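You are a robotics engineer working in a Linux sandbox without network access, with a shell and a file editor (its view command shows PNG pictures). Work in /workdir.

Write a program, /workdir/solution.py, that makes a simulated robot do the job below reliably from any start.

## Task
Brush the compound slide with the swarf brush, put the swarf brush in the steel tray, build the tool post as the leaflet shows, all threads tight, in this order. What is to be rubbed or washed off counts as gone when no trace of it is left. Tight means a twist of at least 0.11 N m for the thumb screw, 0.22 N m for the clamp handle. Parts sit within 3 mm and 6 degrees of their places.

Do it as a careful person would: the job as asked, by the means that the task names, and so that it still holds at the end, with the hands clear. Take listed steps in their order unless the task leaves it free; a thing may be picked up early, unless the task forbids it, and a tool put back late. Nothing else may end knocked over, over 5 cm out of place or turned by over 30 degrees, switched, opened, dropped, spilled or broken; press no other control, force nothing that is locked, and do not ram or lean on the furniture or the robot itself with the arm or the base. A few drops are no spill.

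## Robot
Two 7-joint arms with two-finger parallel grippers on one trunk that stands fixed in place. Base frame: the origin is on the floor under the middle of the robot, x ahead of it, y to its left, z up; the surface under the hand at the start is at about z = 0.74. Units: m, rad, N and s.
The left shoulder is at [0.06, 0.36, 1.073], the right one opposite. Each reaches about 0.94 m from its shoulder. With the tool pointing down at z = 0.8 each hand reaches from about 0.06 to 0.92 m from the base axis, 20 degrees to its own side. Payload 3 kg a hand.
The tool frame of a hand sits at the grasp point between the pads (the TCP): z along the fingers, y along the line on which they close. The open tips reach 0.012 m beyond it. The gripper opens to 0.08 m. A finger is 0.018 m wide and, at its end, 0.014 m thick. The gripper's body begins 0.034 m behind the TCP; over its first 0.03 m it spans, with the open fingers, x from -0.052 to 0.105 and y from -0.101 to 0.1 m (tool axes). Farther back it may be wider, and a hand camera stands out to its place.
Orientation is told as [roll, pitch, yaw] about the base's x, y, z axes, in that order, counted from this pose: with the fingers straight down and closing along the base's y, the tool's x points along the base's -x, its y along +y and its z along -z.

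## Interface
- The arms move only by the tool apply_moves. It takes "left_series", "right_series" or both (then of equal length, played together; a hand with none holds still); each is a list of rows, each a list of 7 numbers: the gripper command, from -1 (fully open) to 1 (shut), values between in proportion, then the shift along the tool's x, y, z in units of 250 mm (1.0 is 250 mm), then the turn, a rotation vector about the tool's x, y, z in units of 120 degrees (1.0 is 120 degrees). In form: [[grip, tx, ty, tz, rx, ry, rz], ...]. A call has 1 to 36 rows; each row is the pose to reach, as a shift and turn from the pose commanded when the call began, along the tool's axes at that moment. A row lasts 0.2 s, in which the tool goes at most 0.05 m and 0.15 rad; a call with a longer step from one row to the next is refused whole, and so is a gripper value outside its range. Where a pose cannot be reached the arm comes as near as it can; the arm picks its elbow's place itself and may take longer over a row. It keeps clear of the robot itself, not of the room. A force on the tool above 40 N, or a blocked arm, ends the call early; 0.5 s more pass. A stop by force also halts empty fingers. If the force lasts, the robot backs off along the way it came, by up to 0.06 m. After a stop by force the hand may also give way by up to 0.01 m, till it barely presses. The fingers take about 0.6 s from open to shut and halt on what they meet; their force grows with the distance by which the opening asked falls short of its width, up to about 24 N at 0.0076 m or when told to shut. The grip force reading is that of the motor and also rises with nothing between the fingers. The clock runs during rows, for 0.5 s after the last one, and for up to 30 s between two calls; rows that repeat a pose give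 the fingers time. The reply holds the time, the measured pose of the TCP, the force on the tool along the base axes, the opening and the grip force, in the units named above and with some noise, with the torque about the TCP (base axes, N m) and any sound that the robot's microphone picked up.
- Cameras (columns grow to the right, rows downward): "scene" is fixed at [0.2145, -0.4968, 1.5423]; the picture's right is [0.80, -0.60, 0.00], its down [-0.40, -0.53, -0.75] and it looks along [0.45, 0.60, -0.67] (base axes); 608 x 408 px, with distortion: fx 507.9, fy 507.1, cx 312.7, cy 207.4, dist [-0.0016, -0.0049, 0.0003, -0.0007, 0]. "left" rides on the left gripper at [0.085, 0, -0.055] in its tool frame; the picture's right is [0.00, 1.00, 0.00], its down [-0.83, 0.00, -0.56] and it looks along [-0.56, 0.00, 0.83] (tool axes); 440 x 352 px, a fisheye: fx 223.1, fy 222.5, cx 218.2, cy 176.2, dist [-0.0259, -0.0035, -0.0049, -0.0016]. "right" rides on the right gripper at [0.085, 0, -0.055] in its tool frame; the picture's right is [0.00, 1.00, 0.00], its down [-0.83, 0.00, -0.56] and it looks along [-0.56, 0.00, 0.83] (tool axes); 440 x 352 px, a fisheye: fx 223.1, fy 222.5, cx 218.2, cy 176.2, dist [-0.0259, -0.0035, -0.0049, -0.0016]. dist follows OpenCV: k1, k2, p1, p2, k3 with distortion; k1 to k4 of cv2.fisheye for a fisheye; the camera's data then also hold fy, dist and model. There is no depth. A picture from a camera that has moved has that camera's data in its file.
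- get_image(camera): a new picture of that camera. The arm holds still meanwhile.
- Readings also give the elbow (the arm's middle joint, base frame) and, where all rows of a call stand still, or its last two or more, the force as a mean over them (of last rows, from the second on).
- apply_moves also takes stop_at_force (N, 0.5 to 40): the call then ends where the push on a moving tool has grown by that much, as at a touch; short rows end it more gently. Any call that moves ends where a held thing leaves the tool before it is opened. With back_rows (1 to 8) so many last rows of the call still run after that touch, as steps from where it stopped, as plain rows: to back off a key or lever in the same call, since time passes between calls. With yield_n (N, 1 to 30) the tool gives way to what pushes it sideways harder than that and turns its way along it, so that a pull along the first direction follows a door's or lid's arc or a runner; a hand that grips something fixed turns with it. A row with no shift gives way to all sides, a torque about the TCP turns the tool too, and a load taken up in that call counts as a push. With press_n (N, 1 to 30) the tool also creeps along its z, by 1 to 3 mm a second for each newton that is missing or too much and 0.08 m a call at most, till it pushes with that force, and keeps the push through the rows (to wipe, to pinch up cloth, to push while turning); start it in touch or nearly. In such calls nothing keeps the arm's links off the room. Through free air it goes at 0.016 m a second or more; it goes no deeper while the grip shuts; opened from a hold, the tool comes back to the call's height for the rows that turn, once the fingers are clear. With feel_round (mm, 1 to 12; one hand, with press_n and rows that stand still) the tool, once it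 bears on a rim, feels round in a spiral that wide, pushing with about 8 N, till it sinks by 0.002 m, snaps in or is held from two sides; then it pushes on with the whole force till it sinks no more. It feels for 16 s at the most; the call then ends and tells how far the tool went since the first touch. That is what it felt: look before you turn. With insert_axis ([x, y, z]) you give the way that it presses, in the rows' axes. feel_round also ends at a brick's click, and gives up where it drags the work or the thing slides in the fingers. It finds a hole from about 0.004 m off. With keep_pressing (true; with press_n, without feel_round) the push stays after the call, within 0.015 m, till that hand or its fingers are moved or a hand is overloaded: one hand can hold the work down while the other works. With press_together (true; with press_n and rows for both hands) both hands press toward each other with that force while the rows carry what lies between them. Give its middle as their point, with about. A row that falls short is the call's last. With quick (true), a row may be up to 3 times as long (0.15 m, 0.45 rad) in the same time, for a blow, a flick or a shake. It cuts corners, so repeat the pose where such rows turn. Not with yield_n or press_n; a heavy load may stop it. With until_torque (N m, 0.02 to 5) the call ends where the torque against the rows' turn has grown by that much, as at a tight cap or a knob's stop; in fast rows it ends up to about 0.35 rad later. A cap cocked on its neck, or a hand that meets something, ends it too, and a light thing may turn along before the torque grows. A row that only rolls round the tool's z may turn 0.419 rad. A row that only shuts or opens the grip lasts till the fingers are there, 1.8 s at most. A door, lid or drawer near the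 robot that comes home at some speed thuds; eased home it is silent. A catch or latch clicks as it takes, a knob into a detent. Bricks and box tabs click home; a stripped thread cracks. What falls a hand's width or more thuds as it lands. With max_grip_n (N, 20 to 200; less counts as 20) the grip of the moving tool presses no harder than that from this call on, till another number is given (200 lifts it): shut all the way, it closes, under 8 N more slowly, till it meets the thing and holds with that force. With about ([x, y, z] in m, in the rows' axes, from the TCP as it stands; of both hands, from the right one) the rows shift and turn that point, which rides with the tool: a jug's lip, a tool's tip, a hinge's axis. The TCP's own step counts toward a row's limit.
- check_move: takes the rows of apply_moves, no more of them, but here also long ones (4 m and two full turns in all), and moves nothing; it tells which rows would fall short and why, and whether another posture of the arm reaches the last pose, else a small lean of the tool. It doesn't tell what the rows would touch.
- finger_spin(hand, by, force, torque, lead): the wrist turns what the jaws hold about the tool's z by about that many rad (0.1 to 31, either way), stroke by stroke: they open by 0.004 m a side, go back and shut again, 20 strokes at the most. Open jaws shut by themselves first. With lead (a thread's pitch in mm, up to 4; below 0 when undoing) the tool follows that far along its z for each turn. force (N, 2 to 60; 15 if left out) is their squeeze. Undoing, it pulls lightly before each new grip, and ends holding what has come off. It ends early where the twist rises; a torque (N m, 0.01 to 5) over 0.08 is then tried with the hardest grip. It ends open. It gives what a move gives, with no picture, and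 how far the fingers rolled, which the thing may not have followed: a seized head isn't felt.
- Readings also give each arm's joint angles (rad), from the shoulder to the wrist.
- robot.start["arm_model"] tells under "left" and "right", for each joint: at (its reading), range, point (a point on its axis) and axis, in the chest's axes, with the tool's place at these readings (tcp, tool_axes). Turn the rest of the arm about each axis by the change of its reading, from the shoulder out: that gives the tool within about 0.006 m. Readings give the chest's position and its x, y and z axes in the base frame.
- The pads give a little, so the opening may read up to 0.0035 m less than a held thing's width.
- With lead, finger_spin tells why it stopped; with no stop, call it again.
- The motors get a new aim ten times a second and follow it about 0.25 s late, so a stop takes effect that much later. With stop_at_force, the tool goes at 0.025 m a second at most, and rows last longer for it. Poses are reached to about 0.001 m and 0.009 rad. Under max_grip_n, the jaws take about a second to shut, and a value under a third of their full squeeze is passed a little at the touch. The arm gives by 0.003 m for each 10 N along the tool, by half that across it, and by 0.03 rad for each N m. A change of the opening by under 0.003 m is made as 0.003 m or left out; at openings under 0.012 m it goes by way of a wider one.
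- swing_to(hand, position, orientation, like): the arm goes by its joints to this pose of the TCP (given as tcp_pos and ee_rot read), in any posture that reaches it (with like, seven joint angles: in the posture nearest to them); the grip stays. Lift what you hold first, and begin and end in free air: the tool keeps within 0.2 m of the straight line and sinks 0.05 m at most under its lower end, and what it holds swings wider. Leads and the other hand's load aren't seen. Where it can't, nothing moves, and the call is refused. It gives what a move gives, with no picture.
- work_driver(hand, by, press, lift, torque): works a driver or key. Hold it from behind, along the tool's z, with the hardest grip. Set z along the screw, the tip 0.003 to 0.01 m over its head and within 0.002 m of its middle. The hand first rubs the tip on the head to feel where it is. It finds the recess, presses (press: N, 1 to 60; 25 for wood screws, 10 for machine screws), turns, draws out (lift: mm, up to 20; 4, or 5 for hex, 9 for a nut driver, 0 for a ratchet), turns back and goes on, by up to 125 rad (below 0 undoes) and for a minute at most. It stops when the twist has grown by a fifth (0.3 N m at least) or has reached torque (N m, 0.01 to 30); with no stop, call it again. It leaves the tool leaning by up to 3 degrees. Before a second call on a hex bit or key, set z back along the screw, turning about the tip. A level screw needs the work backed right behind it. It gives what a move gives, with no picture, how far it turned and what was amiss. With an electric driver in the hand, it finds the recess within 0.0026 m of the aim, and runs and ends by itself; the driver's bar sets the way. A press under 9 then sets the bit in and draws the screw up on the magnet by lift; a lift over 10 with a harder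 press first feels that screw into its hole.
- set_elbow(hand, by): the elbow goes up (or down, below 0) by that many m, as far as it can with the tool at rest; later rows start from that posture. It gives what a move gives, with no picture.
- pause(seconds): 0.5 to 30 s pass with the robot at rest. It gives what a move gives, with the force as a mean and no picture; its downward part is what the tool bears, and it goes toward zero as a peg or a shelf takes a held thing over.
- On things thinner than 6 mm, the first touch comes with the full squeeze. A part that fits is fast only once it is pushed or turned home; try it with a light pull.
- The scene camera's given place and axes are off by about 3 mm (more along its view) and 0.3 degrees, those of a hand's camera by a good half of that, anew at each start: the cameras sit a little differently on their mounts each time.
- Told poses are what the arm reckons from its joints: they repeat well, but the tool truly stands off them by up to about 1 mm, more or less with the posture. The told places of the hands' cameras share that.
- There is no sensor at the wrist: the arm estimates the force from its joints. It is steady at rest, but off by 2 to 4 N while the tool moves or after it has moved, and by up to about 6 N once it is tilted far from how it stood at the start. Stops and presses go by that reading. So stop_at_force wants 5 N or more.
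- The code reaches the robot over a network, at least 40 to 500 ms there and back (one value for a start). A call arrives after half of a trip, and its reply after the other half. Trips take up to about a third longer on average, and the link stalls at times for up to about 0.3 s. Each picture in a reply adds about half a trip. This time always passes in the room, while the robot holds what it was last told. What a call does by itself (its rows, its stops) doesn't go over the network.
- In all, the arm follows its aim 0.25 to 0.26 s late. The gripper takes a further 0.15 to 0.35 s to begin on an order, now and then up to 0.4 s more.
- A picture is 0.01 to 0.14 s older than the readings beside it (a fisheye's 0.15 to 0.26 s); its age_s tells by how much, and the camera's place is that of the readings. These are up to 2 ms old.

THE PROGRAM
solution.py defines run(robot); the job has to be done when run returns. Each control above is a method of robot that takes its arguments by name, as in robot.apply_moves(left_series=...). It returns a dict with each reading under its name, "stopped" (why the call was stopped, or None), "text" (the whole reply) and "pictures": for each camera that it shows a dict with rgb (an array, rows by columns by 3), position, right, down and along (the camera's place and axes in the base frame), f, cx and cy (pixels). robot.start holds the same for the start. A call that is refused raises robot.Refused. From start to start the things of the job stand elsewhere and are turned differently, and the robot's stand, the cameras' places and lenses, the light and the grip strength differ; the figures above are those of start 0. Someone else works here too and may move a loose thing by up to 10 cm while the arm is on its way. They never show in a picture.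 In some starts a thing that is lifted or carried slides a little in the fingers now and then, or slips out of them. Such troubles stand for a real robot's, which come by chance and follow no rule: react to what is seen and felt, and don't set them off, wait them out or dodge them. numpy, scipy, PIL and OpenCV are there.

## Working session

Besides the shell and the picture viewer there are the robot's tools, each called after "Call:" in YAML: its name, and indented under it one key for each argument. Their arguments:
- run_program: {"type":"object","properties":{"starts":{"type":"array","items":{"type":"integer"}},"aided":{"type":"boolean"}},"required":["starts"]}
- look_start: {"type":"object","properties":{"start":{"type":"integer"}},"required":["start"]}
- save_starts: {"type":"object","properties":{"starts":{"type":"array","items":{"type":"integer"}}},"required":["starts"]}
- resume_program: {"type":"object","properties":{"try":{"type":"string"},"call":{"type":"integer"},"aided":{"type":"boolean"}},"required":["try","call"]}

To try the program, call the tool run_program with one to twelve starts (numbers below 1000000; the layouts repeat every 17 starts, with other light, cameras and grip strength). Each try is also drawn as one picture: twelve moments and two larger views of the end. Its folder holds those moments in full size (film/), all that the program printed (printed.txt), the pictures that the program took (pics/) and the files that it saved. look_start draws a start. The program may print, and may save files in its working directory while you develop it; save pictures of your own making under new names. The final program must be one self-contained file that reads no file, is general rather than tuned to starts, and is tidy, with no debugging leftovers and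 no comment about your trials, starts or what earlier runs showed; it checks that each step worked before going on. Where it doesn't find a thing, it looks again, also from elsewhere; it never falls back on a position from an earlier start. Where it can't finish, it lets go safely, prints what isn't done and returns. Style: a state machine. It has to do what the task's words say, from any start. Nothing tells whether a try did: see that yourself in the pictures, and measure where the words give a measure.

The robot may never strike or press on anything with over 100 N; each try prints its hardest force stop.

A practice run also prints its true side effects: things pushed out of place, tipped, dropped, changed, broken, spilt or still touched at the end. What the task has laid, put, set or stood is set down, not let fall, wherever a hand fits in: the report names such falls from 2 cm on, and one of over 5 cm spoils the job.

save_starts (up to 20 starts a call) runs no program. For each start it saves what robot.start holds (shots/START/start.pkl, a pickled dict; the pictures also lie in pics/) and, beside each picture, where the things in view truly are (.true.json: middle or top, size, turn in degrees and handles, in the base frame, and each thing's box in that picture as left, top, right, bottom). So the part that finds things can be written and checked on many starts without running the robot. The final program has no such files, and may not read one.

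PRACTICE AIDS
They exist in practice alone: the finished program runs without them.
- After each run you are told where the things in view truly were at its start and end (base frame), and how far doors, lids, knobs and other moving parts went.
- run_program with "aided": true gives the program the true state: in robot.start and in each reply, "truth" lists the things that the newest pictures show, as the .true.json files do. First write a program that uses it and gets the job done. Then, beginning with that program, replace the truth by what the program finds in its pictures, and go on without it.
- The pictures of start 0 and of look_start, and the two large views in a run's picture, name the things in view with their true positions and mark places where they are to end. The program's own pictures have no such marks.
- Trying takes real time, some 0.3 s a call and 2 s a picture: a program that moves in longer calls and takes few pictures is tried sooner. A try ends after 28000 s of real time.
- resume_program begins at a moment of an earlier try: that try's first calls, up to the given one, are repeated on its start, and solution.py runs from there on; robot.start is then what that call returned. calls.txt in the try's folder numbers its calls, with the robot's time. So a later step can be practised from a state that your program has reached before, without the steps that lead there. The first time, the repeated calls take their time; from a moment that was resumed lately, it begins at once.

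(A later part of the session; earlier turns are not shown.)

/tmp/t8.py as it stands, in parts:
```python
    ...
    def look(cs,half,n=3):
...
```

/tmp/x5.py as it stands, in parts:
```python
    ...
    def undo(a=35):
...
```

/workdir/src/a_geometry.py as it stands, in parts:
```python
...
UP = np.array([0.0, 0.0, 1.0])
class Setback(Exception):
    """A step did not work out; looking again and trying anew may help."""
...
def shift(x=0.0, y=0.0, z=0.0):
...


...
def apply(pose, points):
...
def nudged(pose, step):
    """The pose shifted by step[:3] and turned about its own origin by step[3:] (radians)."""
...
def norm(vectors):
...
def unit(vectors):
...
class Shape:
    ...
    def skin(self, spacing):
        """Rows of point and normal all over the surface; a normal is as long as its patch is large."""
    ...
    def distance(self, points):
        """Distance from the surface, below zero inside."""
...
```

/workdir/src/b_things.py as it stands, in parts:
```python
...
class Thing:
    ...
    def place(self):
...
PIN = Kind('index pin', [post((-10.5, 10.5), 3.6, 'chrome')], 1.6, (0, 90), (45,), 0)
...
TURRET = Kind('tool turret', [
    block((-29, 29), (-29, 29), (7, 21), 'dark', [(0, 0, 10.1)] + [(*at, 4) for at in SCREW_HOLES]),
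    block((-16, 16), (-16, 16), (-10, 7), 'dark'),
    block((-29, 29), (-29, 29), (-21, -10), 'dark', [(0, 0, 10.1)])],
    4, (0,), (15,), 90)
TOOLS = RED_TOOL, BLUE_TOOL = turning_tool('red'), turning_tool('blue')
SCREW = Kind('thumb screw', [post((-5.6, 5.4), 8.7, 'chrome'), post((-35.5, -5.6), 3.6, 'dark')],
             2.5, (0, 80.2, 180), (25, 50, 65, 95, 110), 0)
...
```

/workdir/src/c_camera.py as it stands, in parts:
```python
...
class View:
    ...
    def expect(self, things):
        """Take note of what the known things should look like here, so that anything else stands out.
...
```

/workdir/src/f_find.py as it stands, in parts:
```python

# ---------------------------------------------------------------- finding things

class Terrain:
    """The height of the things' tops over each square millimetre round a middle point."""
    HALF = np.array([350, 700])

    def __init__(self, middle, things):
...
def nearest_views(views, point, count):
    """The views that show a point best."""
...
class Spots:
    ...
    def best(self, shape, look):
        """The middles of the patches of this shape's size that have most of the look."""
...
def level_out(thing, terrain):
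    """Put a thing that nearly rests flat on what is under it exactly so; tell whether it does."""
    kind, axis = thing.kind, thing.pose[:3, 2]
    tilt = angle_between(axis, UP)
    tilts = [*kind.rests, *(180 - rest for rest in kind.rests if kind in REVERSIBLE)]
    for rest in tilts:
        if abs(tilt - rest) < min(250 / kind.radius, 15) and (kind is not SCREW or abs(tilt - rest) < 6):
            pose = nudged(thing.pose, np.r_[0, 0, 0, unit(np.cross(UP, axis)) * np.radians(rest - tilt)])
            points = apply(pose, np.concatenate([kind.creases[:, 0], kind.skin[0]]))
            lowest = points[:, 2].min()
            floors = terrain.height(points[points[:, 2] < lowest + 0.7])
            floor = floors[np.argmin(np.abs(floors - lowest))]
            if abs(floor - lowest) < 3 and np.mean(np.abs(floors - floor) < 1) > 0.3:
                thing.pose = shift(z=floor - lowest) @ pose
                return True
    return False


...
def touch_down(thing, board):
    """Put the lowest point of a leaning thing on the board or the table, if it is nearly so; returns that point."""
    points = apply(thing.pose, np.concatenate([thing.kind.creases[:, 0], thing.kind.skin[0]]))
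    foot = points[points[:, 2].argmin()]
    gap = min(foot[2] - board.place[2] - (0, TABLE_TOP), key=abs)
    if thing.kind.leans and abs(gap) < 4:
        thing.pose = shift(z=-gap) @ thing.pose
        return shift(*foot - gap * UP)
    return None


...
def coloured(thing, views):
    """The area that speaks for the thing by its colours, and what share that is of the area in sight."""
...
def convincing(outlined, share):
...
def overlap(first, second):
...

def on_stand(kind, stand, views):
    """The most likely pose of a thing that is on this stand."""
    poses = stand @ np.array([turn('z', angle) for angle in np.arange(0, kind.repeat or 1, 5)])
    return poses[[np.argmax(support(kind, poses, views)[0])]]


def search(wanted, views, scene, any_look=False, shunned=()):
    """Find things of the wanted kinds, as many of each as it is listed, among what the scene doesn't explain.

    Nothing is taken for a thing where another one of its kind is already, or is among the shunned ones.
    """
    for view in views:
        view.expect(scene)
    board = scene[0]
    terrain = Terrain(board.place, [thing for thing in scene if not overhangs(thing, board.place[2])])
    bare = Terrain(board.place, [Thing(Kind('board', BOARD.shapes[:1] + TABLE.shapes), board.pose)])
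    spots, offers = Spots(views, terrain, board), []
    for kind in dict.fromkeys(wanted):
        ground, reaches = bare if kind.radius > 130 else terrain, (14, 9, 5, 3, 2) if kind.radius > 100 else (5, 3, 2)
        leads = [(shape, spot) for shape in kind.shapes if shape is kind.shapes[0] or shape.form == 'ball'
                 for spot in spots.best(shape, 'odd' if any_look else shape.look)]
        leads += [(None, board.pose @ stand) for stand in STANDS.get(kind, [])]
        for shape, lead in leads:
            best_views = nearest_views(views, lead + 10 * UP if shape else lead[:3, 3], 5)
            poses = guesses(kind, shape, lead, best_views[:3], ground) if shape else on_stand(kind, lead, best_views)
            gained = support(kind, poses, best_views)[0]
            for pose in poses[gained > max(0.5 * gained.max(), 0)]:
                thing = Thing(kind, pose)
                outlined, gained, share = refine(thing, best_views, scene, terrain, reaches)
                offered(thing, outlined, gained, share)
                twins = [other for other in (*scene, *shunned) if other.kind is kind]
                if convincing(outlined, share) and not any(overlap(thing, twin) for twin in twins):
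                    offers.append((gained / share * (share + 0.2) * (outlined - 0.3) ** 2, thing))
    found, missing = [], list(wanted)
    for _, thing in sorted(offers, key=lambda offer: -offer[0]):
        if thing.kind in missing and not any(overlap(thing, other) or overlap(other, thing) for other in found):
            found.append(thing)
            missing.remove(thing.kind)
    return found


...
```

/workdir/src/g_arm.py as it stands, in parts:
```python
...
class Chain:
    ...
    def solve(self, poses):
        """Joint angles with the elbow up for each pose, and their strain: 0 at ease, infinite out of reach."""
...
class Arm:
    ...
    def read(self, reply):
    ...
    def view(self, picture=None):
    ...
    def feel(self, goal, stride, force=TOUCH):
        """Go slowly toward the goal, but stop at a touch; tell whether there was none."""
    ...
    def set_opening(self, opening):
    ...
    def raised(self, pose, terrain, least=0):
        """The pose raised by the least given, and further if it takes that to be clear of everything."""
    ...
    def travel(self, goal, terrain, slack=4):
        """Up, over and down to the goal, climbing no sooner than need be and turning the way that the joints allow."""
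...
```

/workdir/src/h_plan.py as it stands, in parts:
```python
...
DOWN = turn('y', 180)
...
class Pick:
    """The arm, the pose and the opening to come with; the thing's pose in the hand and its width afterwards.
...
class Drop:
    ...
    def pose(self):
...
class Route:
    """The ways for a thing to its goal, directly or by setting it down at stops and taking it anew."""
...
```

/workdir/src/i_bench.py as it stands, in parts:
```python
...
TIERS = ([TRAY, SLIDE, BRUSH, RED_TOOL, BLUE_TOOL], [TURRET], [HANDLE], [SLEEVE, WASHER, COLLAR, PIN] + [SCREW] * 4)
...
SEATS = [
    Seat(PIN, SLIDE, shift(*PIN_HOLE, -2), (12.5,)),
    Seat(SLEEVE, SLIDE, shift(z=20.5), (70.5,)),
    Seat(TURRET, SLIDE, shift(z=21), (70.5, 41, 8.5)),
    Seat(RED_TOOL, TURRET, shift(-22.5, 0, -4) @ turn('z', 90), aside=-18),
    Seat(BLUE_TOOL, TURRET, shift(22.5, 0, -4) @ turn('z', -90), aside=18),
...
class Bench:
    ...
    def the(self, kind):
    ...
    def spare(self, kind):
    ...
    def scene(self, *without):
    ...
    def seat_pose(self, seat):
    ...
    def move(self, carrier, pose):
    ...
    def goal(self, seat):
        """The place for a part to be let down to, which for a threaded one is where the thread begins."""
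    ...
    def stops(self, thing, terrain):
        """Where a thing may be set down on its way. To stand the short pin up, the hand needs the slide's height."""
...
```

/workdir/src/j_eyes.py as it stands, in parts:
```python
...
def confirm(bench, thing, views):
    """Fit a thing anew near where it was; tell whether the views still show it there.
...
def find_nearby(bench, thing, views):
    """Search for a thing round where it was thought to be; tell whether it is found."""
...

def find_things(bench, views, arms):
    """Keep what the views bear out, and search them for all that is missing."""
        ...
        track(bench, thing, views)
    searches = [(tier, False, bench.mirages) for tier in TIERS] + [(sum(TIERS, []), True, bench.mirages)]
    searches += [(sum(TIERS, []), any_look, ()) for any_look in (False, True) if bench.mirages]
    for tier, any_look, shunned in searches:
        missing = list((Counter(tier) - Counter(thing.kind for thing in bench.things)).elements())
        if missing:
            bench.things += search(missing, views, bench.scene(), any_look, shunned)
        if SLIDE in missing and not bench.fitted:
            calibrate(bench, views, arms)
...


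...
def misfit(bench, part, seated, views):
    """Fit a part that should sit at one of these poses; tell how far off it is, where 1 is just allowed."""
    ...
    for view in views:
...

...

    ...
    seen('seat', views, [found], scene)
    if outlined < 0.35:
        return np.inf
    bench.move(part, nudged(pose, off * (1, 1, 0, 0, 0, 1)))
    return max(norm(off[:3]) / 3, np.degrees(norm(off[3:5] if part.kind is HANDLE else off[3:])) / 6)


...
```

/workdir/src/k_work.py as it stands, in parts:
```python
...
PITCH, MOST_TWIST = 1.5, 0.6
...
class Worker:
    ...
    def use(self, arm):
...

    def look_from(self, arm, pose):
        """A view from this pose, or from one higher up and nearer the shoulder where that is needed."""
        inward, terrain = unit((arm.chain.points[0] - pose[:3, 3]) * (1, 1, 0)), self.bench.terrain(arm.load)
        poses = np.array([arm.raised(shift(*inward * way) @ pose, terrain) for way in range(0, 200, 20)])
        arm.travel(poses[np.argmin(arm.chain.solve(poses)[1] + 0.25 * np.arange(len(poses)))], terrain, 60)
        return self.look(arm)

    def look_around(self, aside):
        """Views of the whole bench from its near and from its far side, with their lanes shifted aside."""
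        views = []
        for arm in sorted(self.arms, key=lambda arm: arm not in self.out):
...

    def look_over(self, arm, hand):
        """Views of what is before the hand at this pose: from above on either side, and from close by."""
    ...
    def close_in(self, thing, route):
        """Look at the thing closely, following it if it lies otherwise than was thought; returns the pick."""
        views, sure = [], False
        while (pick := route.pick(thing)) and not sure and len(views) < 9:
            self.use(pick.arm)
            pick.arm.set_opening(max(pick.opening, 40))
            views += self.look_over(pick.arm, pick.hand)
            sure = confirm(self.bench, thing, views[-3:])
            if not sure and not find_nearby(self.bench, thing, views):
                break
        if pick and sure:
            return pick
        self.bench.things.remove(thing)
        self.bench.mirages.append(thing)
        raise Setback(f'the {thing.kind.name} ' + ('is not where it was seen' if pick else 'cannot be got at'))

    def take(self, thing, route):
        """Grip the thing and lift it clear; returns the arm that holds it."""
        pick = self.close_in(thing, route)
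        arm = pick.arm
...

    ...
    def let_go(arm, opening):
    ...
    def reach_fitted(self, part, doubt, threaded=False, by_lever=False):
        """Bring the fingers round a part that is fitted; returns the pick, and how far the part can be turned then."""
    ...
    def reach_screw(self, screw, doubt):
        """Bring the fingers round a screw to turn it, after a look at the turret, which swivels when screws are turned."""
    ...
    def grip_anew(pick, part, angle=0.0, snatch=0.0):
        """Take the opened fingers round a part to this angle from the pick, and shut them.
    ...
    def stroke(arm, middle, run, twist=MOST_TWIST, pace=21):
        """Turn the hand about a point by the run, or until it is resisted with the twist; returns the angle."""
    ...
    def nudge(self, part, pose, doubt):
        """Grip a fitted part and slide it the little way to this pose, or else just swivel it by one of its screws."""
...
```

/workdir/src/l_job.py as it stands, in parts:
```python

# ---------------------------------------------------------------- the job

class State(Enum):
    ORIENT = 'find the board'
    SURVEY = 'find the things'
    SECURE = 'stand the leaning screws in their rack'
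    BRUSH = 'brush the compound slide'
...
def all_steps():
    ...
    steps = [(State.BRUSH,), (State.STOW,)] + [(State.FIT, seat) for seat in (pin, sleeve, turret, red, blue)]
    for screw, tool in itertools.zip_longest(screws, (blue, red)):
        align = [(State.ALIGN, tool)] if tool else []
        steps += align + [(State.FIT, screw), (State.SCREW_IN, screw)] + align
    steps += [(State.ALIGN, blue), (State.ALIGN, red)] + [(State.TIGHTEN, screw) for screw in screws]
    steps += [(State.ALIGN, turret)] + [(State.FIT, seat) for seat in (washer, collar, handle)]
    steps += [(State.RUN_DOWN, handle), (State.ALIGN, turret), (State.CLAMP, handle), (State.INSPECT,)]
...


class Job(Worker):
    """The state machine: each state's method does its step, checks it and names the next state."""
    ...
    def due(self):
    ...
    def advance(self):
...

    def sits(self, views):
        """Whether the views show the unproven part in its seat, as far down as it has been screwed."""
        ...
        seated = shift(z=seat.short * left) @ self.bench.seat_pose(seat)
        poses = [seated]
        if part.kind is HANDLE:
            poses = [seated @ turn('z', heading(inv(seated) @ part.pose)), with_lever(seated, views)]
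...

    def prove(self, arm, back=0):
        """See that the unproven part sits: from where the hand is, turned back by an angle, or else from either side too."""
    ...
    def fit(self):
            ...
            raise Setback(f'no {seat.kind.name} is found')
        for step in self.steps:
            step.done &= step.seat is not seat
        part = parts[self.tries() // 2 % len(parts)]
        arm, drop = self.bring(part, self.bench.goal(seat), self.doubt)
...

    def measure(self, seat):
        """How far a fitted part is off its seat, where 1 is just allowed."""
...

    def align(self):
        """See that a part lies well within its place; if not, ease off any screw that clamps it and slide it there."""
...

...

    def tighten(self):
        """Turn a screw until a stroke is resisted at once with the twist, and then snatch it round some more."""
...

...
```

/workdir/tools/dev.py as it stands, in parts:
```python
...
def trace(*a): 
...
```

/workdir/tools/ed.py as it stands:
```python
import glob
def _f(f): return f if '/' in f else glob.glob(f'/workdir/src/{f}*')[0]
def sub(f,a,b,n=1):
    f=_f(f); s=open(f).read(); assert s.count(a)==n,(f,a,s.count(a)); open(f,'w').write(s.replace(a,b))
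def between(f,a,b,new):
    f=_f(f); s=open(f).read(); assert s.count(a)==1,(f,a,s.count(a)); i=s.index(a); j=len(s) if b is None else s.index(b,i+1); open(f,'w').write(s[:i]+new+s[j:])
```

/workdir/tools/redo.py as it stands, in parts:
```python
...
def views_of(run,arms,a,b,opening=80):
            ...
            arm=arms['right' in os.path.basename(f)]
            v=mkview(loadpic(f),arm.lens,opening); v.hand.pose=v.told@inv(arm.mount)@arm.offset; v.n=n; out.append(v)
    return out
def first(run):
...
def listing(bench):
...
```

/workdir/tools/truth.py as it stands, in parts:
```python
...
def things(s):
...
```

View /workdir/view/b.png

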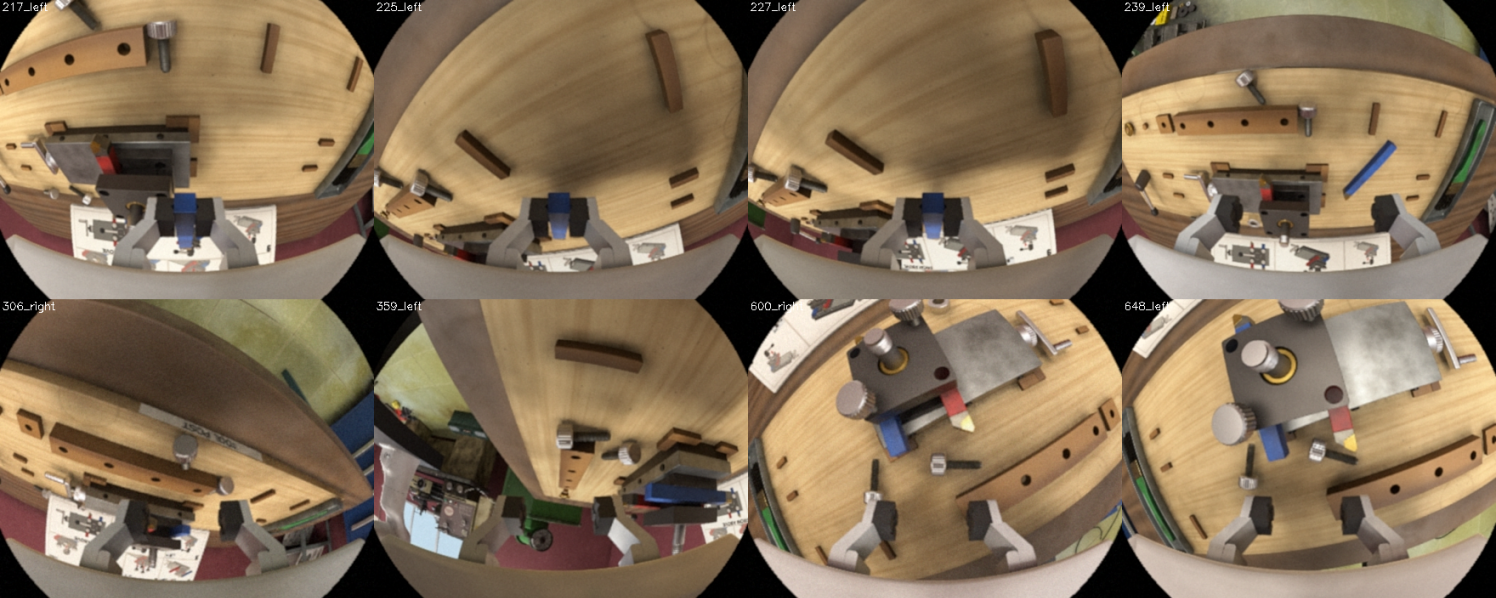

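```bash
cd /workdir && cp -r src /tmp/src_c18 && cat src/a* | sed -n 1,140p | grep -n "def \|^import\|^from" ; cat > /tmp/e.py <<'EOF'
exec(open('/workdir/tools/ed.py').read())
sub('f','''            if abs(floor - lowest) < 3 and np.mean''','''            if -3 < floor - lowest < 7 and np.mean''')
sub('f','''    if thing.kind.leans and abs(gap) < 4:''','''    if thing.kind.leans and gap < 4:''')
sub('f','''def on_stand(kind, stand, views):''','''def buried(thing, scene):
    """Whether much of a small thing would lie within a large one, so that it is rather a part of that."""
    points = apply(thing.pose, thing.kind.skin[0] - 1.5 * unit(thing.kind.skin[1]))
    shapes = [shape for other in scene if other.kind.radius > SMALL for shape in other.shapes()]
    return thing.kind.radius < SMALL and np.mean(np.min([shape.distance(points) for shape in shapes], 0) < 0) > 0.35


def on_stand(kind, stand, views):''')
sub('f','''# ---------------------------------------------------------------- finding things
''','''# ---------------------------------------------------------------- finding things

# The radius up to which a thing may be mistaken for a part of another.
SMALL = 40

''')
sub('f','''def search(wanted, views, scene, any_look=False, shunned=()):
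    """Find things of the wanted kinds, as many of each as it is listed, among what the scene doesn't explain.

    Nothing is taken for a thing where another one of its kind is already, or is among the shunned ones.
    """
''','''def search(wanted, views, scene, any_look=False, mirages=()):
    """Find things of the wanted kinds, as many of each as it is listed, among what the scene doesn't explain.

    Nothing is taken for a thing where another one of its kind is already; each mirage there makes it count less.
    """
    def twins(thing, others):
        return sum(other.kind is thing.kind and overlap(thing, other) for other in others)

''')
sub('f','''                 for spot in spots.best(shape, 'odd' if any_look else shape.look)]''',
'''                 for look in [shape.look] + ['odd'] * any_look for spot in spots.best(shape, look)]''')
sub('f','''                twins = [other for other in (*scene, *shunned) if other.kind is kind]
                if convincing(outlined, share) and not any(overlap(thing, twin) for twin in twins):
                    offers.append((gained / share * (share + 0.2) * (outlined - 0.3) ** 2, thing))''',
'''                if convincing(outlined, share) and not twins(thing, scene) and not buried(thing, scene):
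                    merit = gained / share * (share + 0.2) * (outlined - 0.3) ** 2
                    offers.append((merit / 4 ** twins(thing, mirages), thing))''')
sub('j','''    searches = [(tier, False, bench.mirages) for tier in TIERS] + [(sum(TIERS, []), True, bench.mirages)]
    searches += [(sum(TIERS, []), any_look, ()) for any_look in (False, True) if bench.mirages]
    for tier, any_look, shunned in searches:
''','''    for seat in [seat for seat in bench.fitted if seat.kind in TOOLS]:
        track_tool(bench, seat, views)
    for tier, any_look in [(tier, bool(bench.mirages)) for tier in TIERS] + [(sum(TIERS, []), True)]:
''')
sub('j','any_look, shunned)','any_look, bench.mirages)')
sub('j','''def find_things(bench, views, arms):''','''def track_tool(bench, seat, views):
    """Take note if a tool has been shaken out of the turret: its colour is missing there, and it is found elsewhere."""
    tool = bench.fitted[seat]
    if np.isinf(misfit(bench, tool, [bench.seat_pose(seat)], nearest_views(views, bench.the(TURRET).place + 15 * UP, 4))):
        for found in search([tool.kind], views, bench.scene()):
            trace('fallen', tool.kind.name, found.place)
            bench.fitted.pop(seat).pose = found.pose


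def find_things(bench, views, arms):''')
sub('j','''    if outlined < 0.35:
        return np.inf
''','''    if outlined < 0.35 or part.kind in TOOLS and coloured(found, views)[1] < -0.2:
        return np.inf
''')
EOF
python3 /tmp/e.py; grep -h "seat \(red\|blue\) tool" runs/0[3-5]*/log.txt | awk '{print $7, $6, $4}' | sort -n | head -12;  grep -h "seat \(red\|blue\) tool" runs/0[3-5]*/log.txt | wc -l; sed -n 1,125p src/a*
```

```text
6:import itertools
7:from collections import Counter
8:from contextlib import suppress
9:from dataclasses import dataclass, replace
10:from enum import Enum
11:from functools import cache, cached_property
13:import cv2
14:import numpy as np
15:from scipy import ndimage
16:from scipy.spatial.transform import Rotation
28:def shift(x=0.0, y=0.0, z=0.0):
34:def spin(vector):
41:def turn(axis, degrees):
45:def apply(pose, points):
49:def point_in(pose, point):
53:def nudged(pose, step):
60:def step_between(start, end):
64:def twirled(pose, point, degrees):
69:def dot(first, second):
73:def norm(vectors):
77:def unit(vectors):
81:def angle_between(first, second):
85:def heading(pose):
89:def ticks(half, spacing):
95:def circle(radius, spacing):
111:    def moved(self, pose):
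114:    def corners(self):
117:    def creases(self, spacing):
134:    def limbs(self, eye, spacing):
-0.01 0.68 red
0.0 0.64 red
0.06 0.66 red
0.26 0.71 red
0.27 0.7 red
0.36 0.72 red
0.37 0.7 red
0.37 0.72 red
0.37 0.73 red
0.38 0.73 red
0.38 0.74 blue
0.39 0.75 red
281
"""Brush the compound slide, put the brush in the tray and build the four-way tool post.

Lengths are in mm and angles in degrees, except where they pass to or from the robot.
A pose is a 4 x 4 matrix; most helpers also take stacks of poses.
"""
import itertools
from collections import Counter
from contextlib import suppress
from dataclasses import dataclass, replace
from enum import Enum
from functools import cache, cached_property

import cv2
import numpy as np
from scipy import ndimage
from scipy.spatial.transform import Rotation

inv = np.linalg.inv
UP = np.array([0.0, 0.0, 1.0])


class Setback(Exception):
    """A step did not work out; looking again and trying anew may help."""


# ---------------------------------------------------------------- geometry

def shift(x=0.0, y=0.0, z=0.0):
    pose = np.eye(4)
    pose[:3, 3] = x, y, z
    return pose


def spin(vector):
    """The pose that turns by a rotation vector in radians."""
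    pose = np.eye(4)
    pose[:3, :3] = Rotation.from_rotvec(vector).as_matrix()
    return pose


def turn(axis, degrees):
    return spin(np.eye(3)['xyz'.index(axis)] * np.radians(degrees))


def apply(pose, points):
    return np.asarray(points, float) @ np.swapaxes(pose[..., :3, :3], -1, -2) + pose[..., None, :3, 3]


def point_in(pose, point):
    return pose[..., :3, :3] @ np.asarray(point, float) + pose[..., :3, 3]


def nudged(pose, step):
    """The pose shifted by step[:3] and turned about its own origin by step[3:] (radians)."""
    result = spin(step[3:]) @ pose
    result[:3, 3] = pose[:3, 3] + step[:3]
    return result


def step_between(start, end):
    return np.r_[end[:3, 3] - start[:3, 3], Rotation.from_matrix(end[:3, :3] @ start[:3, :3].T).as_rotvec()]


def twirled(pose, point, degrees):
    """The pose turned about the vertical through a point."""
    return shift(*point) @ turn('z', degrees) @ shift(*-point) @ pose


def dot(first, second):
    return np.einsum('...i,...i', first, second)


def norm(vectors):
    return np.sqrt(dot(vectors, vectors))


def unit(vectors):
    return vectors / (norm(vectors)[..., None] + 1e-12)


def angle_between(first, second):
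    return np.degrees(np.arccos(np.clip(dot(unit(first), unit(second)), -1, 1)))


def heading(pose):
    return np.degrees(np.arctan2(pose[..., 1, 0], pose[..., 0, 0]))


def ticks(half, spacing):
    """Evenly spread middles of the pieces of [-half, half]."""
    count = max(1, round(2 * half / spacing))
    return (np.arange(count) + 0.5) * 2 * half / count - half


def circle(radius, spacing):
    angles = ticks(np.pi, min(spacing / radius, 0.55))
    return np.stack([np.cos(angles), np.sin(angles), 0 * angles], 1)


# ---------------------------------------------------------------- shapes

@dataclass
class Shape:
    """A block, a rod along its z or a ball, with round holes (x, y, radius) through its z faces."""
    form: str
    pose: np.ndarray
    half: np.ndarray
    look: str
    holes: tuple = ()

    def moved(self, pose):
        return Shape(self.form, pose @ self.pose, self.half, self.look, self.holes)

    def corners(self):
        return apply(self.pose, np.array(list(itertools.product((-1, 1), repeat=3))) * self.half)

    def creases(self, spacing):
        """Rows of point, tangent and the two face normals along the sharp edges."""
        rows, axes = [], np.eye(3)
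        if self.form == 'block':
            for i, a, b in itertools.product(range(3), (-1, 1), (-1, 1)):
                first, second = a * axes[i - 1], b * axes[i - 2]
                rows += [((first + second) * self.half + t * axes[i], axes[i], first, second)
                         for t in ticks(self.half[i], spacing)]
        for face in (UP, -UP):
```

```bash
cd /workdir && export OMP_NUM_THREADS=1 OPENBLAS_NUM_THREADS=1 && cat > /tmp/e.py <<'EOF'
exec(open('/workdir/tools/ed.py').read())
between('k','    def look_from(self, arm, pose):','    def look_around','''    def look_from(self, arm, pose):
        """A view from this pose, or from one higher up, nearer the shoulder or more upright where that is needed."""
        inward, terrain = unit((arm.chain.points[0] - pose[:3, 3]) * (1, 1, 0)), self.bench.terrain(arm.load)
        upright, changes = np.cross(pose[:3, 2], -UP), np.array(list(itertools.product(range(10), range(4))))
        poses = np.array([arm.raised(nudged(pose, np.r_[20 * way * inward, lean * upright / 3]), terrain)
                          for way, lean in changes])
        arm.travel(poses[np.argmin(arm.chain.solve(poses)[1] + changes @ (0.25, 0.7))], terrain, 60)
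        return self.look(arm)

''')
between('k','        views, sure = [], False\n','    def take(','''        views, sure = [], False
        while not sure and len(views) < 9:
            nearest = min(self.arms, key=lambda arm: norm(thing.place - arm.chain.points[0]))
            pick = route.pick(thing) or Pick(nearest, shift(*thing.place) @ DOWN)
            self.use(pick.arm)
            pick.arm.set_opening(max(pick.opening, 40))
            views += self.look_over(pick.arm, pick.hand)
            sure = confirm(self.bench, thing, views[-3:])
            if not sure and not find_nearby(self.bench, thing, views):
                break
        if sure and (pick := route.pick(thing)):
            return pick
        self.bench.things.remove(thing)
        self.bench.mirages.append(thing)
        raise Setback(f'the {thing.kind.name} ' + ('cannot be got at' if sure else 'is not where it was seen'))

''')
between('l','    def sits(self, views):','        poses = [seated]\n','''    def seated(self, seat, turns):
        """The pose of a part in its seat, which for a threaded one depends on the turns that it has had."""
        return shift(z=seat.short * max(1 - turns / seat.turns, 0) if seat.twist else 0) @ self.bench.seat_pose(seat)

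    def sits(self, views):
        """Whether the views show the unproven part in its seat, as far down as it has been screwed."""
        seat, part = self.unproven
        seated = self.seated(seat, self.turned[seat])
''')
sub('l','''        for step in self.steps:
            step.done &= step.seat is not seat
        part = parts''','''        self.undo(seat)
        self.ease_off(seat, 0.3)
        part = parts''')
sub('l','''    def seated(self, seat, turns):''','''    def undo(self, seat):
        for step in self.steps:
            step.done &= step.seat is not seat

    def seated(self, seat, turns):''')
between('l','    def align(self):','    def tighten(self):','''    def screws_over(self, seat, turns):
        """The seats of the screws over a tool that have had clearly more than so many turns."""
        return [other for other in self.bench.fitted if seat.kind in TOOLS and other.kind is SCREW
                and other.pose[0, 3] == seat.pose[0, 3] and self.turned[other] > turns + 0.1]

    def ease_off(self, seat, turns):
        """Back the screws over a tool out until they have no more than so many turns."""
        for other in self.screws_over(seat, turns):
            self.undo(other)
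            self.wind(other, turns)

    def align(self):
        """See that a part lies well within its place; if not, ease off any screw that clamps it and slide it there."""
        step, seat = self.step, self.step.seat
        part, off, clamping = self.bench.fitted[seat], self.measure(seat), self.screws_over(seat, EASED)
        if off < min(0.45 + 0.1 * (step.rounds + len(clamping)), 1):
            return self.advance()
        step.rounds += 1
        if np.isinf(off) or step.rounds % 8 == 0:
            self.unproven = (seat, part) if part.kind in TOOLS and not self.screws_over(seat, 0) else None
            raise Setback(f'the {part.kind.name} does not stay in its place')
        if clamping:
            self.ease_off(seat, EASED)
            self.measure(seat)
        self.nudge(part, self.bench.seat_pose(seat), self.doubt)
        return self.due()

    def wind(self, seat, turns):
        """Turn a screw in or out till it has had so many turns; returns the arm."""
        def reckon(had):
            screw.pose = shift(z=(self.seated(seat, had) - screw.pose)[2, 3]) @ screw.pose

        screw = self.bench.fitted[seat]
        reckon(0.45 * self.turned[seat] + 0.55 * turns)
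        pick, run = self.reach_screw(screw, self.doubt)
        while abs(way := np.clip(360 * (turns - self.turned[seat]), -run, run)) > 10:
            self.grip_anew(pick, screw, max(-way, 0))
            self.stroke(pick.arm, screw.place, way)
            self.turned[seat] += (way - 2 * np.sign(way)) / 360
        self.turned[seat] = min(self.turned[seat], seat.turns)
        self.let_go(pick.arm, pick.opening)
        reckon(turns)
        return pick.arm

    def screw_in(self):
        """Give a screw all its turns and a little more."""
        seat = self.step.seat
        self.unproven = seat, self.bench.fitted[seat]
        self.prove(self.wind(seat, seat.turns + 1 / 6))
        return self.advance()

''')
sub('l','''# ---------------------------------------------------------------- the job
''','''# ---------------------------------------------------------------- the job

# The turns at which a screw just lets its tool slide.
EASED = 3.65

''')
EOF
python3 /tmp/e.py; cat tools/ed.py; cat > /tmp/a.py <<'EOF'
exec(open('/workdir/tools/redo.py').read())
run=sys.argv[1]
bench,arms,views=first(run)
if run.endswith('70'):
    listing(bench); pin=bench.the(PIN); terrain=bench.terrain(pin)
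    Route(PIN,bench.goal(SEATS[0]),bench.stops(pin,terrain),terrain,arms,lambda *s:np.zeros(s)).pick(pin)
    def offered(t,o,g,s):
        if t.kind is PIN and convincing(o,s): print('   offer',t.place.round(1),t.pose[:3,2].round(2),round(o,2),round(g),round(s,2),'merit',round(g/s*(s+.2)*(o-.3)**2,1),buried(t,bench.scene()))
    for a,b in ((162,191),(216,250),(283,328)):
        pin=bench.spare(PIN)[:1]
        for p in pin: bench.things.remove(p); bench.mirages.append(p)
        t=time.time(); find_things(bench,views_of(run,arms,a,b)[:12],arms); print([p.place for p in bench.spare(PIN)],time.time()-t)
else:
    for k,a,b,c,d in {'67':[(7,456,484,501,506)],'69':[(6,381,410,360,364)],'71':[(7,611,640,587,591)],'76':[(6,416,444,375,380)]}[run[-2:]]:
        for seat in SEATS[:k]:
            p=bench.spare(seat.kind)[0]; p.pose=bench.seat_pose(seat); bench.fitted[seat]=p
        vs=views_of(run,arms,c,d)
        for v in vs: v.expect(bench.scene())
        confirm(bench,bench.the(TURRET),vs)
        for seat in SEATS[3:5]: print(misfit(bench,bench.fitted[seat],[bench.seat_pose(seat)],vs))
        vs=views_of(run,arms,a,b)
        for v in vs: v.expect(bench.scene())
        print(len(vs)); t=time.time(); find_things(bench,vs,arms); print(time.time()-t,[s.kind.name for s in bench.fitted])
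EOF
sed -i 's/v.n=n; out.append(v)/v.n=n; out.append(v); "bench" in globals() and v.expect(bench.scene())/' tools/redo.py
(python3 /tmp/a.py 058_start70 > /tmp/o70 2>&1; python3 /tmp/a.py 058_start76 > /tmp/o76 2>&1) & (for s in 67 69 71; do python3 /tmp/a.py 058_start$s > /tmp/o$s 2>&1; done); wait; for s in 70 67 69 71 76; do echo == $s; grep -v "^calib\|^board\|^confirm" /tmp/o$s; done
```

```text
import glob
def _f(f): return f if '/' in f else glob.glob(f'/workdir/src/{f}*')[0]
def sub(f,a,b,n=1):
    f=_f(f); s=open(f).read(); assert s.count(a)==n,(f,a,s.count(a)); open(f,'w').write(s.replace(a,b))
def between(f,a,b,new):
    f=_f(f); s=open(f).read(); assert s.count(a)==1,(f,a,s.count(a)); i=s.index(a); j=len(s) if b is None else s.index(b,i+1); open(f,'w').write(s[:i]+new+s[j:])
== 70
found 15 missing []
tray [744.2 385.6 755. ] tilt 0.0 [-0. -0.  1.]
compound slide [769.9  84.4 781. ] tilt 0.0 [-0. -0.  1.]
swarf brush [659.1 221.6 768.5] tilt 1.0 [-0.    0.01  1.  ]
blue tool [780.2 296.5 767.5] tilt 0.0 [-0. -0.  1.]
red tool [ 785.1 -135.5  767.9] tilt 0.0 [ 0. -0.  1.]
tool turret [737.6 214.5 776. ] tilt 0.0 [ 0. -0.  1.]
clamp handle [ 766.5 -210.7  773.8] tilt 4.0 [0.06 0.   1.  ]
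centre sleeve [685.4 -40.5 775.5] tilt 0.0 [-0.  0.  1.]
spacing collar [ 610.8 -209.6  761.8] tilt 0.0 [-0. -0.  1.]
thrust washer [ 659.5 -193.6  763.9] tilt 0.0 [-0. -0.  1.]
thumb screw [ 631.  -234.3  764.6] tilt 80.0 [-0.07  0.98  0.17]
thumb screw [ 712.  -201.5  764.6] tilt 80.0 [-0.6  -0.79  0.17]
thumb screw [ 606.6 -149.7  766.2] tilt 49.0 [0.49 0.57 0.66]
thumb screw [ 701.7 -294.9  765.7] tilt 50.0 [-0.6   0.47  0.65]
index pin [594.    6.2 743.5] tilt 90.0 [ 0.99  0.13 -0.  ]
pick index pin left cost 13.88 at pick 3.14 flaw 2.62 arrival inf tilt 60.0 grasp [-10.45   0.    11.09] [ 0.5   0.   -0.87] 8.0 21.1
   offer [594.5   2.8 743.5] [-1.   -0.05 -0.  ] 0.58 65 0.5 merit 7.3 False
   offer [594.4   2.8 743.5] [1.   0.05 0.  ] 0.58 65 0.51 merit 7.2 False
   offer [594.5   2.8 743.5] [1.   0.05 0.  ] 0.59 64 0.5 merit 7.3 False
   offer [732.8  68.7 776.4] [-0.22 -0.92  0.31] 0.59 27 0.2 merit 4.6 False
   offer [ 817.4 -209.5  791.4] [ 0.99 -0.01  0.16] 0.67 13 0.09 merit 5.7 True
   offer [ 815.6 -209.4  791.3] [-0.99 -0.   -0.16] 0.65 13 0.09 merit 5.1 True
   offer [594.4   2.8 743.5] [ 1.    0.05 -0.  ] 0.58 65 0.52 merit 7.3 False
   offer [594.4   2.7 743.5] [-1.   -0.05 -0.  ] 0.58 65 0.51 merit 7.0 False
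   offer [594.4   2.8 743.5] [1.   0.05 0.  ] 0.58 65 0.51 merit 7.3 False
   offer [732.7  68.8 776.5] [-0.22 -0.93  0.31] 0.59 28 0.2 merit 4.6 False
found 15 missing []
[array([732.7 ,  68.77, 776.54])] 20.947218894958496
   offer [593.9   6.4 743.5] [-0.99 -0.15  0.  ] 0.59 58 0.44 merit 7.0 False
   offer [593.9   6.4 743.5] [ 0.99  0.16 -0.  ] 0.59 56 0.43 merit 7.0 False
   offer [594.    6.4 743.5] [ 0.99  0.15 -0.  ] 0.59 57 0.44 merit 7.2 False
   offer [ 798.  -210.2  793.6] [0.97 0.15 0.17] 0.65 17 0.12 merit 5.8 True
   offer [ 795.8 -210.5  793.3] [-0.97 -0.17 -0.18] 0.66 18 0.12 merit 6.3 True
   offer [ 798.  -210.2  793.6] [-0.97 -0.16 -0.18] 0.64 18 0.12 merit 5.5 True
   offer [593.9   6.4 743.5] [ 0.99  0.16 -0.  ] 0.58 56 0.44 merit 6.6 False
   offer [593.9   6.5 743.5] [-0.99 -0.16  0.  ] 0.6 56 0.43 merit 7.3 False
   offer [594.    6.4 743.5] [ 0.99  0.15 -0.  ] 0.59 58 0.45 merit 7.0 False
found 15 missing []
[array([593.94,   6.46, 743.54])] 12.207935571670532
   offer [593.8   5.6 743.5] [ 1.    0.06 -0.  ] 0.62 45 0.45 merit 6.6 False
   offer [593.8   5.6 743.5] [-1.   -0.06  0.  ] 0.62 44 0.44 merit 6.6 False
   offer [593.8   5.6 743.5] [ 1.    0.07 -0.  ] 0.61 45 0.45 merit 6.3 False
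   offer [593.9   7.2 743.5] [ 0.96  0.29 -0.  ] 0.59 42 0.35 merit 5.8 False
   offer [593.8   5.7 743.5] [ 1.    0.08 -0.  ] 0.61 57 0.47 merit 7.8 False
   offer [593.8   5.6 743.5] [ 1.    0.06 -0.  ] 0.62 45 0.45 merit 6.7 False
   offer [593.8   5.6 743.5] [-1.   -0.06  0.  ] 0.61 44 0.43 merit 6.1 False
   offer [593.8   5.6 743.5] [ 1.    0.07 -0.  ] 0.62 44 0.45 merit 6.6 False
found 15 missing []
[array([593.83,   5.72, 743.53])] 29.17422103881836
== 67
found 15 missing []
seat red tool 0.72 0.47 [0.27 0.33 0.03 0.02 0.27 0.02]
0.14243550161275512
seat blue tool 0.38 -0.81 [ 2.3  -6.62  0.54  0.03  0.28 -4.75]
inf
12
seat red tool 0.74 0.58 [ 0.7   0.19  0.1  -0.03 -0.08 -0.11]
seat blue tool 0.34 -0.89 [-0.33  0.87 -0.07  0.    0.28  0.14]
fallen blue tool [750.18 219.45 761.  ]
found 15 missing []
7.293286561965942 ['index pin', 'centre sleeve', 'tool turret', 'red tool', 'thumb screw', 'thumb screw']
== 69
found 15 missing []
seat red tool 0.71 0.45 [-0.21  0.21 -0.1   0.02  0.14  0.53]
0.10328866111979117
seat blue tool 0.75 0.49 [ 0.13  0.18  0.21 -0.01 -0.31 -0.47]
0.10285163827182564
12
seat red tool 0.76 0.55 [ 0.02  0.2   0.28 -0.01  0.05 -0.01]
seat blue tool 0.73 0.6 [ 0.55  0.26  0.2   0.02 -0.11 -0.47]
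found 15 missing []
10.062663078308105 ['index pin', 'centre sleeve', 'tool turret', 'red tool', 'blue tool', 'thumb screw']
== 71
found 15 missing []
seat red tool 0.67 0.43 [ 0.55 -0.11 -0.07 -0.01  0.17 -0.42]
0.18827189892141707
seat blue tool 0.74 0.5 [ 0.59 -0.42  0.05 -0.03 -0.28 -0.42]
0.24074797846334803
12
seat red tool 0.73 0.59 [ 0.99 -0.25  0.08 -0.03 -0.12 -0.99]
seat blue tool 0.72 0.59 [ 0.98 -0.39  0.06 -0.01 -0.29 -0.38]
found 15 missing []
10.081482887268066 ['index pin', 'centre sleeve', 'tool turret', 'red tool', 'blue tool', 'thumb screw', 'thumb screw']
== 76
Traceback (most recent call last):
  File "/tmp/a.py", line 3, in <module>
    bench,arms,views=first(run)
                     ~~~~~^^^^^
  File "<string>", line 13, in first
  File "<string>", line 98, in __init__
FileNotFoundError: [Errno 2] No such file or directory: '/workdir/shots/76/start.pkl'
```

```bash
cd /workdir && export OMP_NUM_THREADS=1 OPENBLAS_NUM_THREADS=1 && cat > /tmp/e.py <<'EOF'
exec(open('/workdir/tools/ed.py').read())
sub('l','''    for screw, tool in itertools.zip_longest(screws, (blue, red)):
        align = [(State.ALIGN, tool)] if tool else []
        steps += align + [(State.FIT, screw), (State.SCREW_IN, screw)] + align
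    steps += [(State.ALIGN, blue), (State.ALIGN, red)] + [(State.TIGHTEN, screw) for screw in screws]
''','''    for screw, tool in zip(screws, (blue, red, blue, red)):
        steps += [(State.ALIGN, tool), (State.FIT, screw), (State.SCREW_IN, screw), (State.ALIGN, tool)]
    steps += [(State.TIGHTEN, screw) for screw in screws]
''')
EOF
python3 /tmp/e.py; cat tools/x_pin.py; cat > tools/x_shake.py <<'EOF'
_all = all_steps
def all_steps():
    steps = _all()[2:]
    return steps[:[s.seat for s in steps].index(SEATS[7])] 
def tell(job, tag):
    T = {x['name']: x for x in _D['truth']}
    try:
        t = T['tool turret']; out = []
        for k in ('red turning tool', 'blue turning tool'):
            d = (np.array(T[k]['centre']) - t['centre']) * 1000; out += [k[:3], d.round(), (T[k]['yaw'] - t['yaw'] + 45) % 90 - 45]
        sc = [(round(x['centre'][0] * 1000), round(x['centre'][2] * 1000), x['yaw']) for x in _D['truth'] if x['name'] == 'thumb screw' and x['centre'][2] > 0.81]
        trace('XX', tag, *out, 'turret', (t['yaw'] + 45) % 90 - 45, sorted(sc))
    except KeyError as e: trace('XX', tag, 'unseen', e)
_screw_in = Job.screw_in; _once = set()
def screw_in(self):
    seat = self.step.seat
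    if seat in _once: return _screw_in(self)
    _once.add(seat); screw = self.bench.fitted[seat]
    screw.pose = shift(z=self.bench.seat_pose(seat)[2, 3] + 2 - screw.place[2]) @ screw.pose
    pick, run = self.reach_screw(screw, self.doubt); arm = pick.arm; tell(self, 'begin'); n = 0
    while (way := min(360 * (3.6 - self.turned[seat]), run)) > 10 and n < 60:
        self.grip_anew(pick, screw); n += 1
        self.turned[seat] += self.stroke(arm, screw.place, way, seat.twist if self.turned[seat] > 1.8 else MOST_TWIST) / 360
        if n % 4 == 0: arm.view(); tell(self, f'free {self.turned[seat] * 360:.0f}')
    arm.view(); tell(self, f'free {self.turned[seat] * 360:.0f}')
    if seat is SEATS[6]:
        for twist in (seat.twist,) * 4 + (MOST_TWIST,) * 3:
            self.grip_anew(pick, screw)
            self.turned[seat] += self.stroke(arm, screw.place, run, twist) / 360
            arm.set_opening(pick.opening); arm.view(); tell(self, f'last {twist} {self.turned[seat] * 360:.0f}')
        self.turned[seat] = 4
    self.let_go(arm, pick.opening); screw.pose = self.seated(seat, self.turned[seat])
    if seat is SEATS[6]:
        self.turned[SEATS[5]] = 3.76
        blue = self.bench.fitted[SEATS[4]]
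        if self.measure(SEATS[4]) < 2:
            pick, _ = self.reach_fitted(blue, self.doubt); arm = pick.arm; self.grip_anew(pick, blue)
            out = shift(*self.bench.the(TURRET).pose[:3, 0] * 30 + 2 * UP) @ arm.pose
            arm.move(out, stride=4); far = shift(*self.bench.the(TURRET).pose[:3, 0] * 32) @ out; arm.move(far, stride=8)
            arm.feel(shift(z=-25) @ far, 3); self.let_go(arm, 30); trace('XX pulled out')
    return self.advance()
Job.screw_in = screw_in
EOF
python3 tools/build.py - 0 tools/x_shake.py
```

```text
"""pin only; it is first laid down flat on the board where it stands upright"""
_all_steps = all_steps
def all_steps():
    return [s for s in _all_steps() if s.seat is SEATS[0]]
Job.leaning = lambda self: []
_fit = Job.fit
def _fit2(self):
    pin = self.bench.the(PIN)
    if not _D.get('toppled') and abs(pin.pose[2, 2]) > 0.5:
        _D['toppled'] = True
        terrain = self.bench.terrain(pin)
        arm = self.take(pin, Route(PIN, self.bench.goal(SEATS[0]), self.bench.stops(pin, terrain), terrain, self.arms, self.doubt))
        spot = apply(self.bench.board.pose, self.bench.bare_spots(terrain))[int(arm.side == 'right')]
        hand = shift(*spot + 34 * UP) @ turn('y', -45) @ turn('z', 180) @ DOWN
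        arm.travel(arm.raised(hand, terrain), terrain, 20); arm.feel(hand, 3)
        self.let_go(arm, 30); trace('TOPPLED'); self.bench.things.remove(pin)
        return State.SURVEY
    return _fit(self)
Job.fit = _fit2
2796 lines
```

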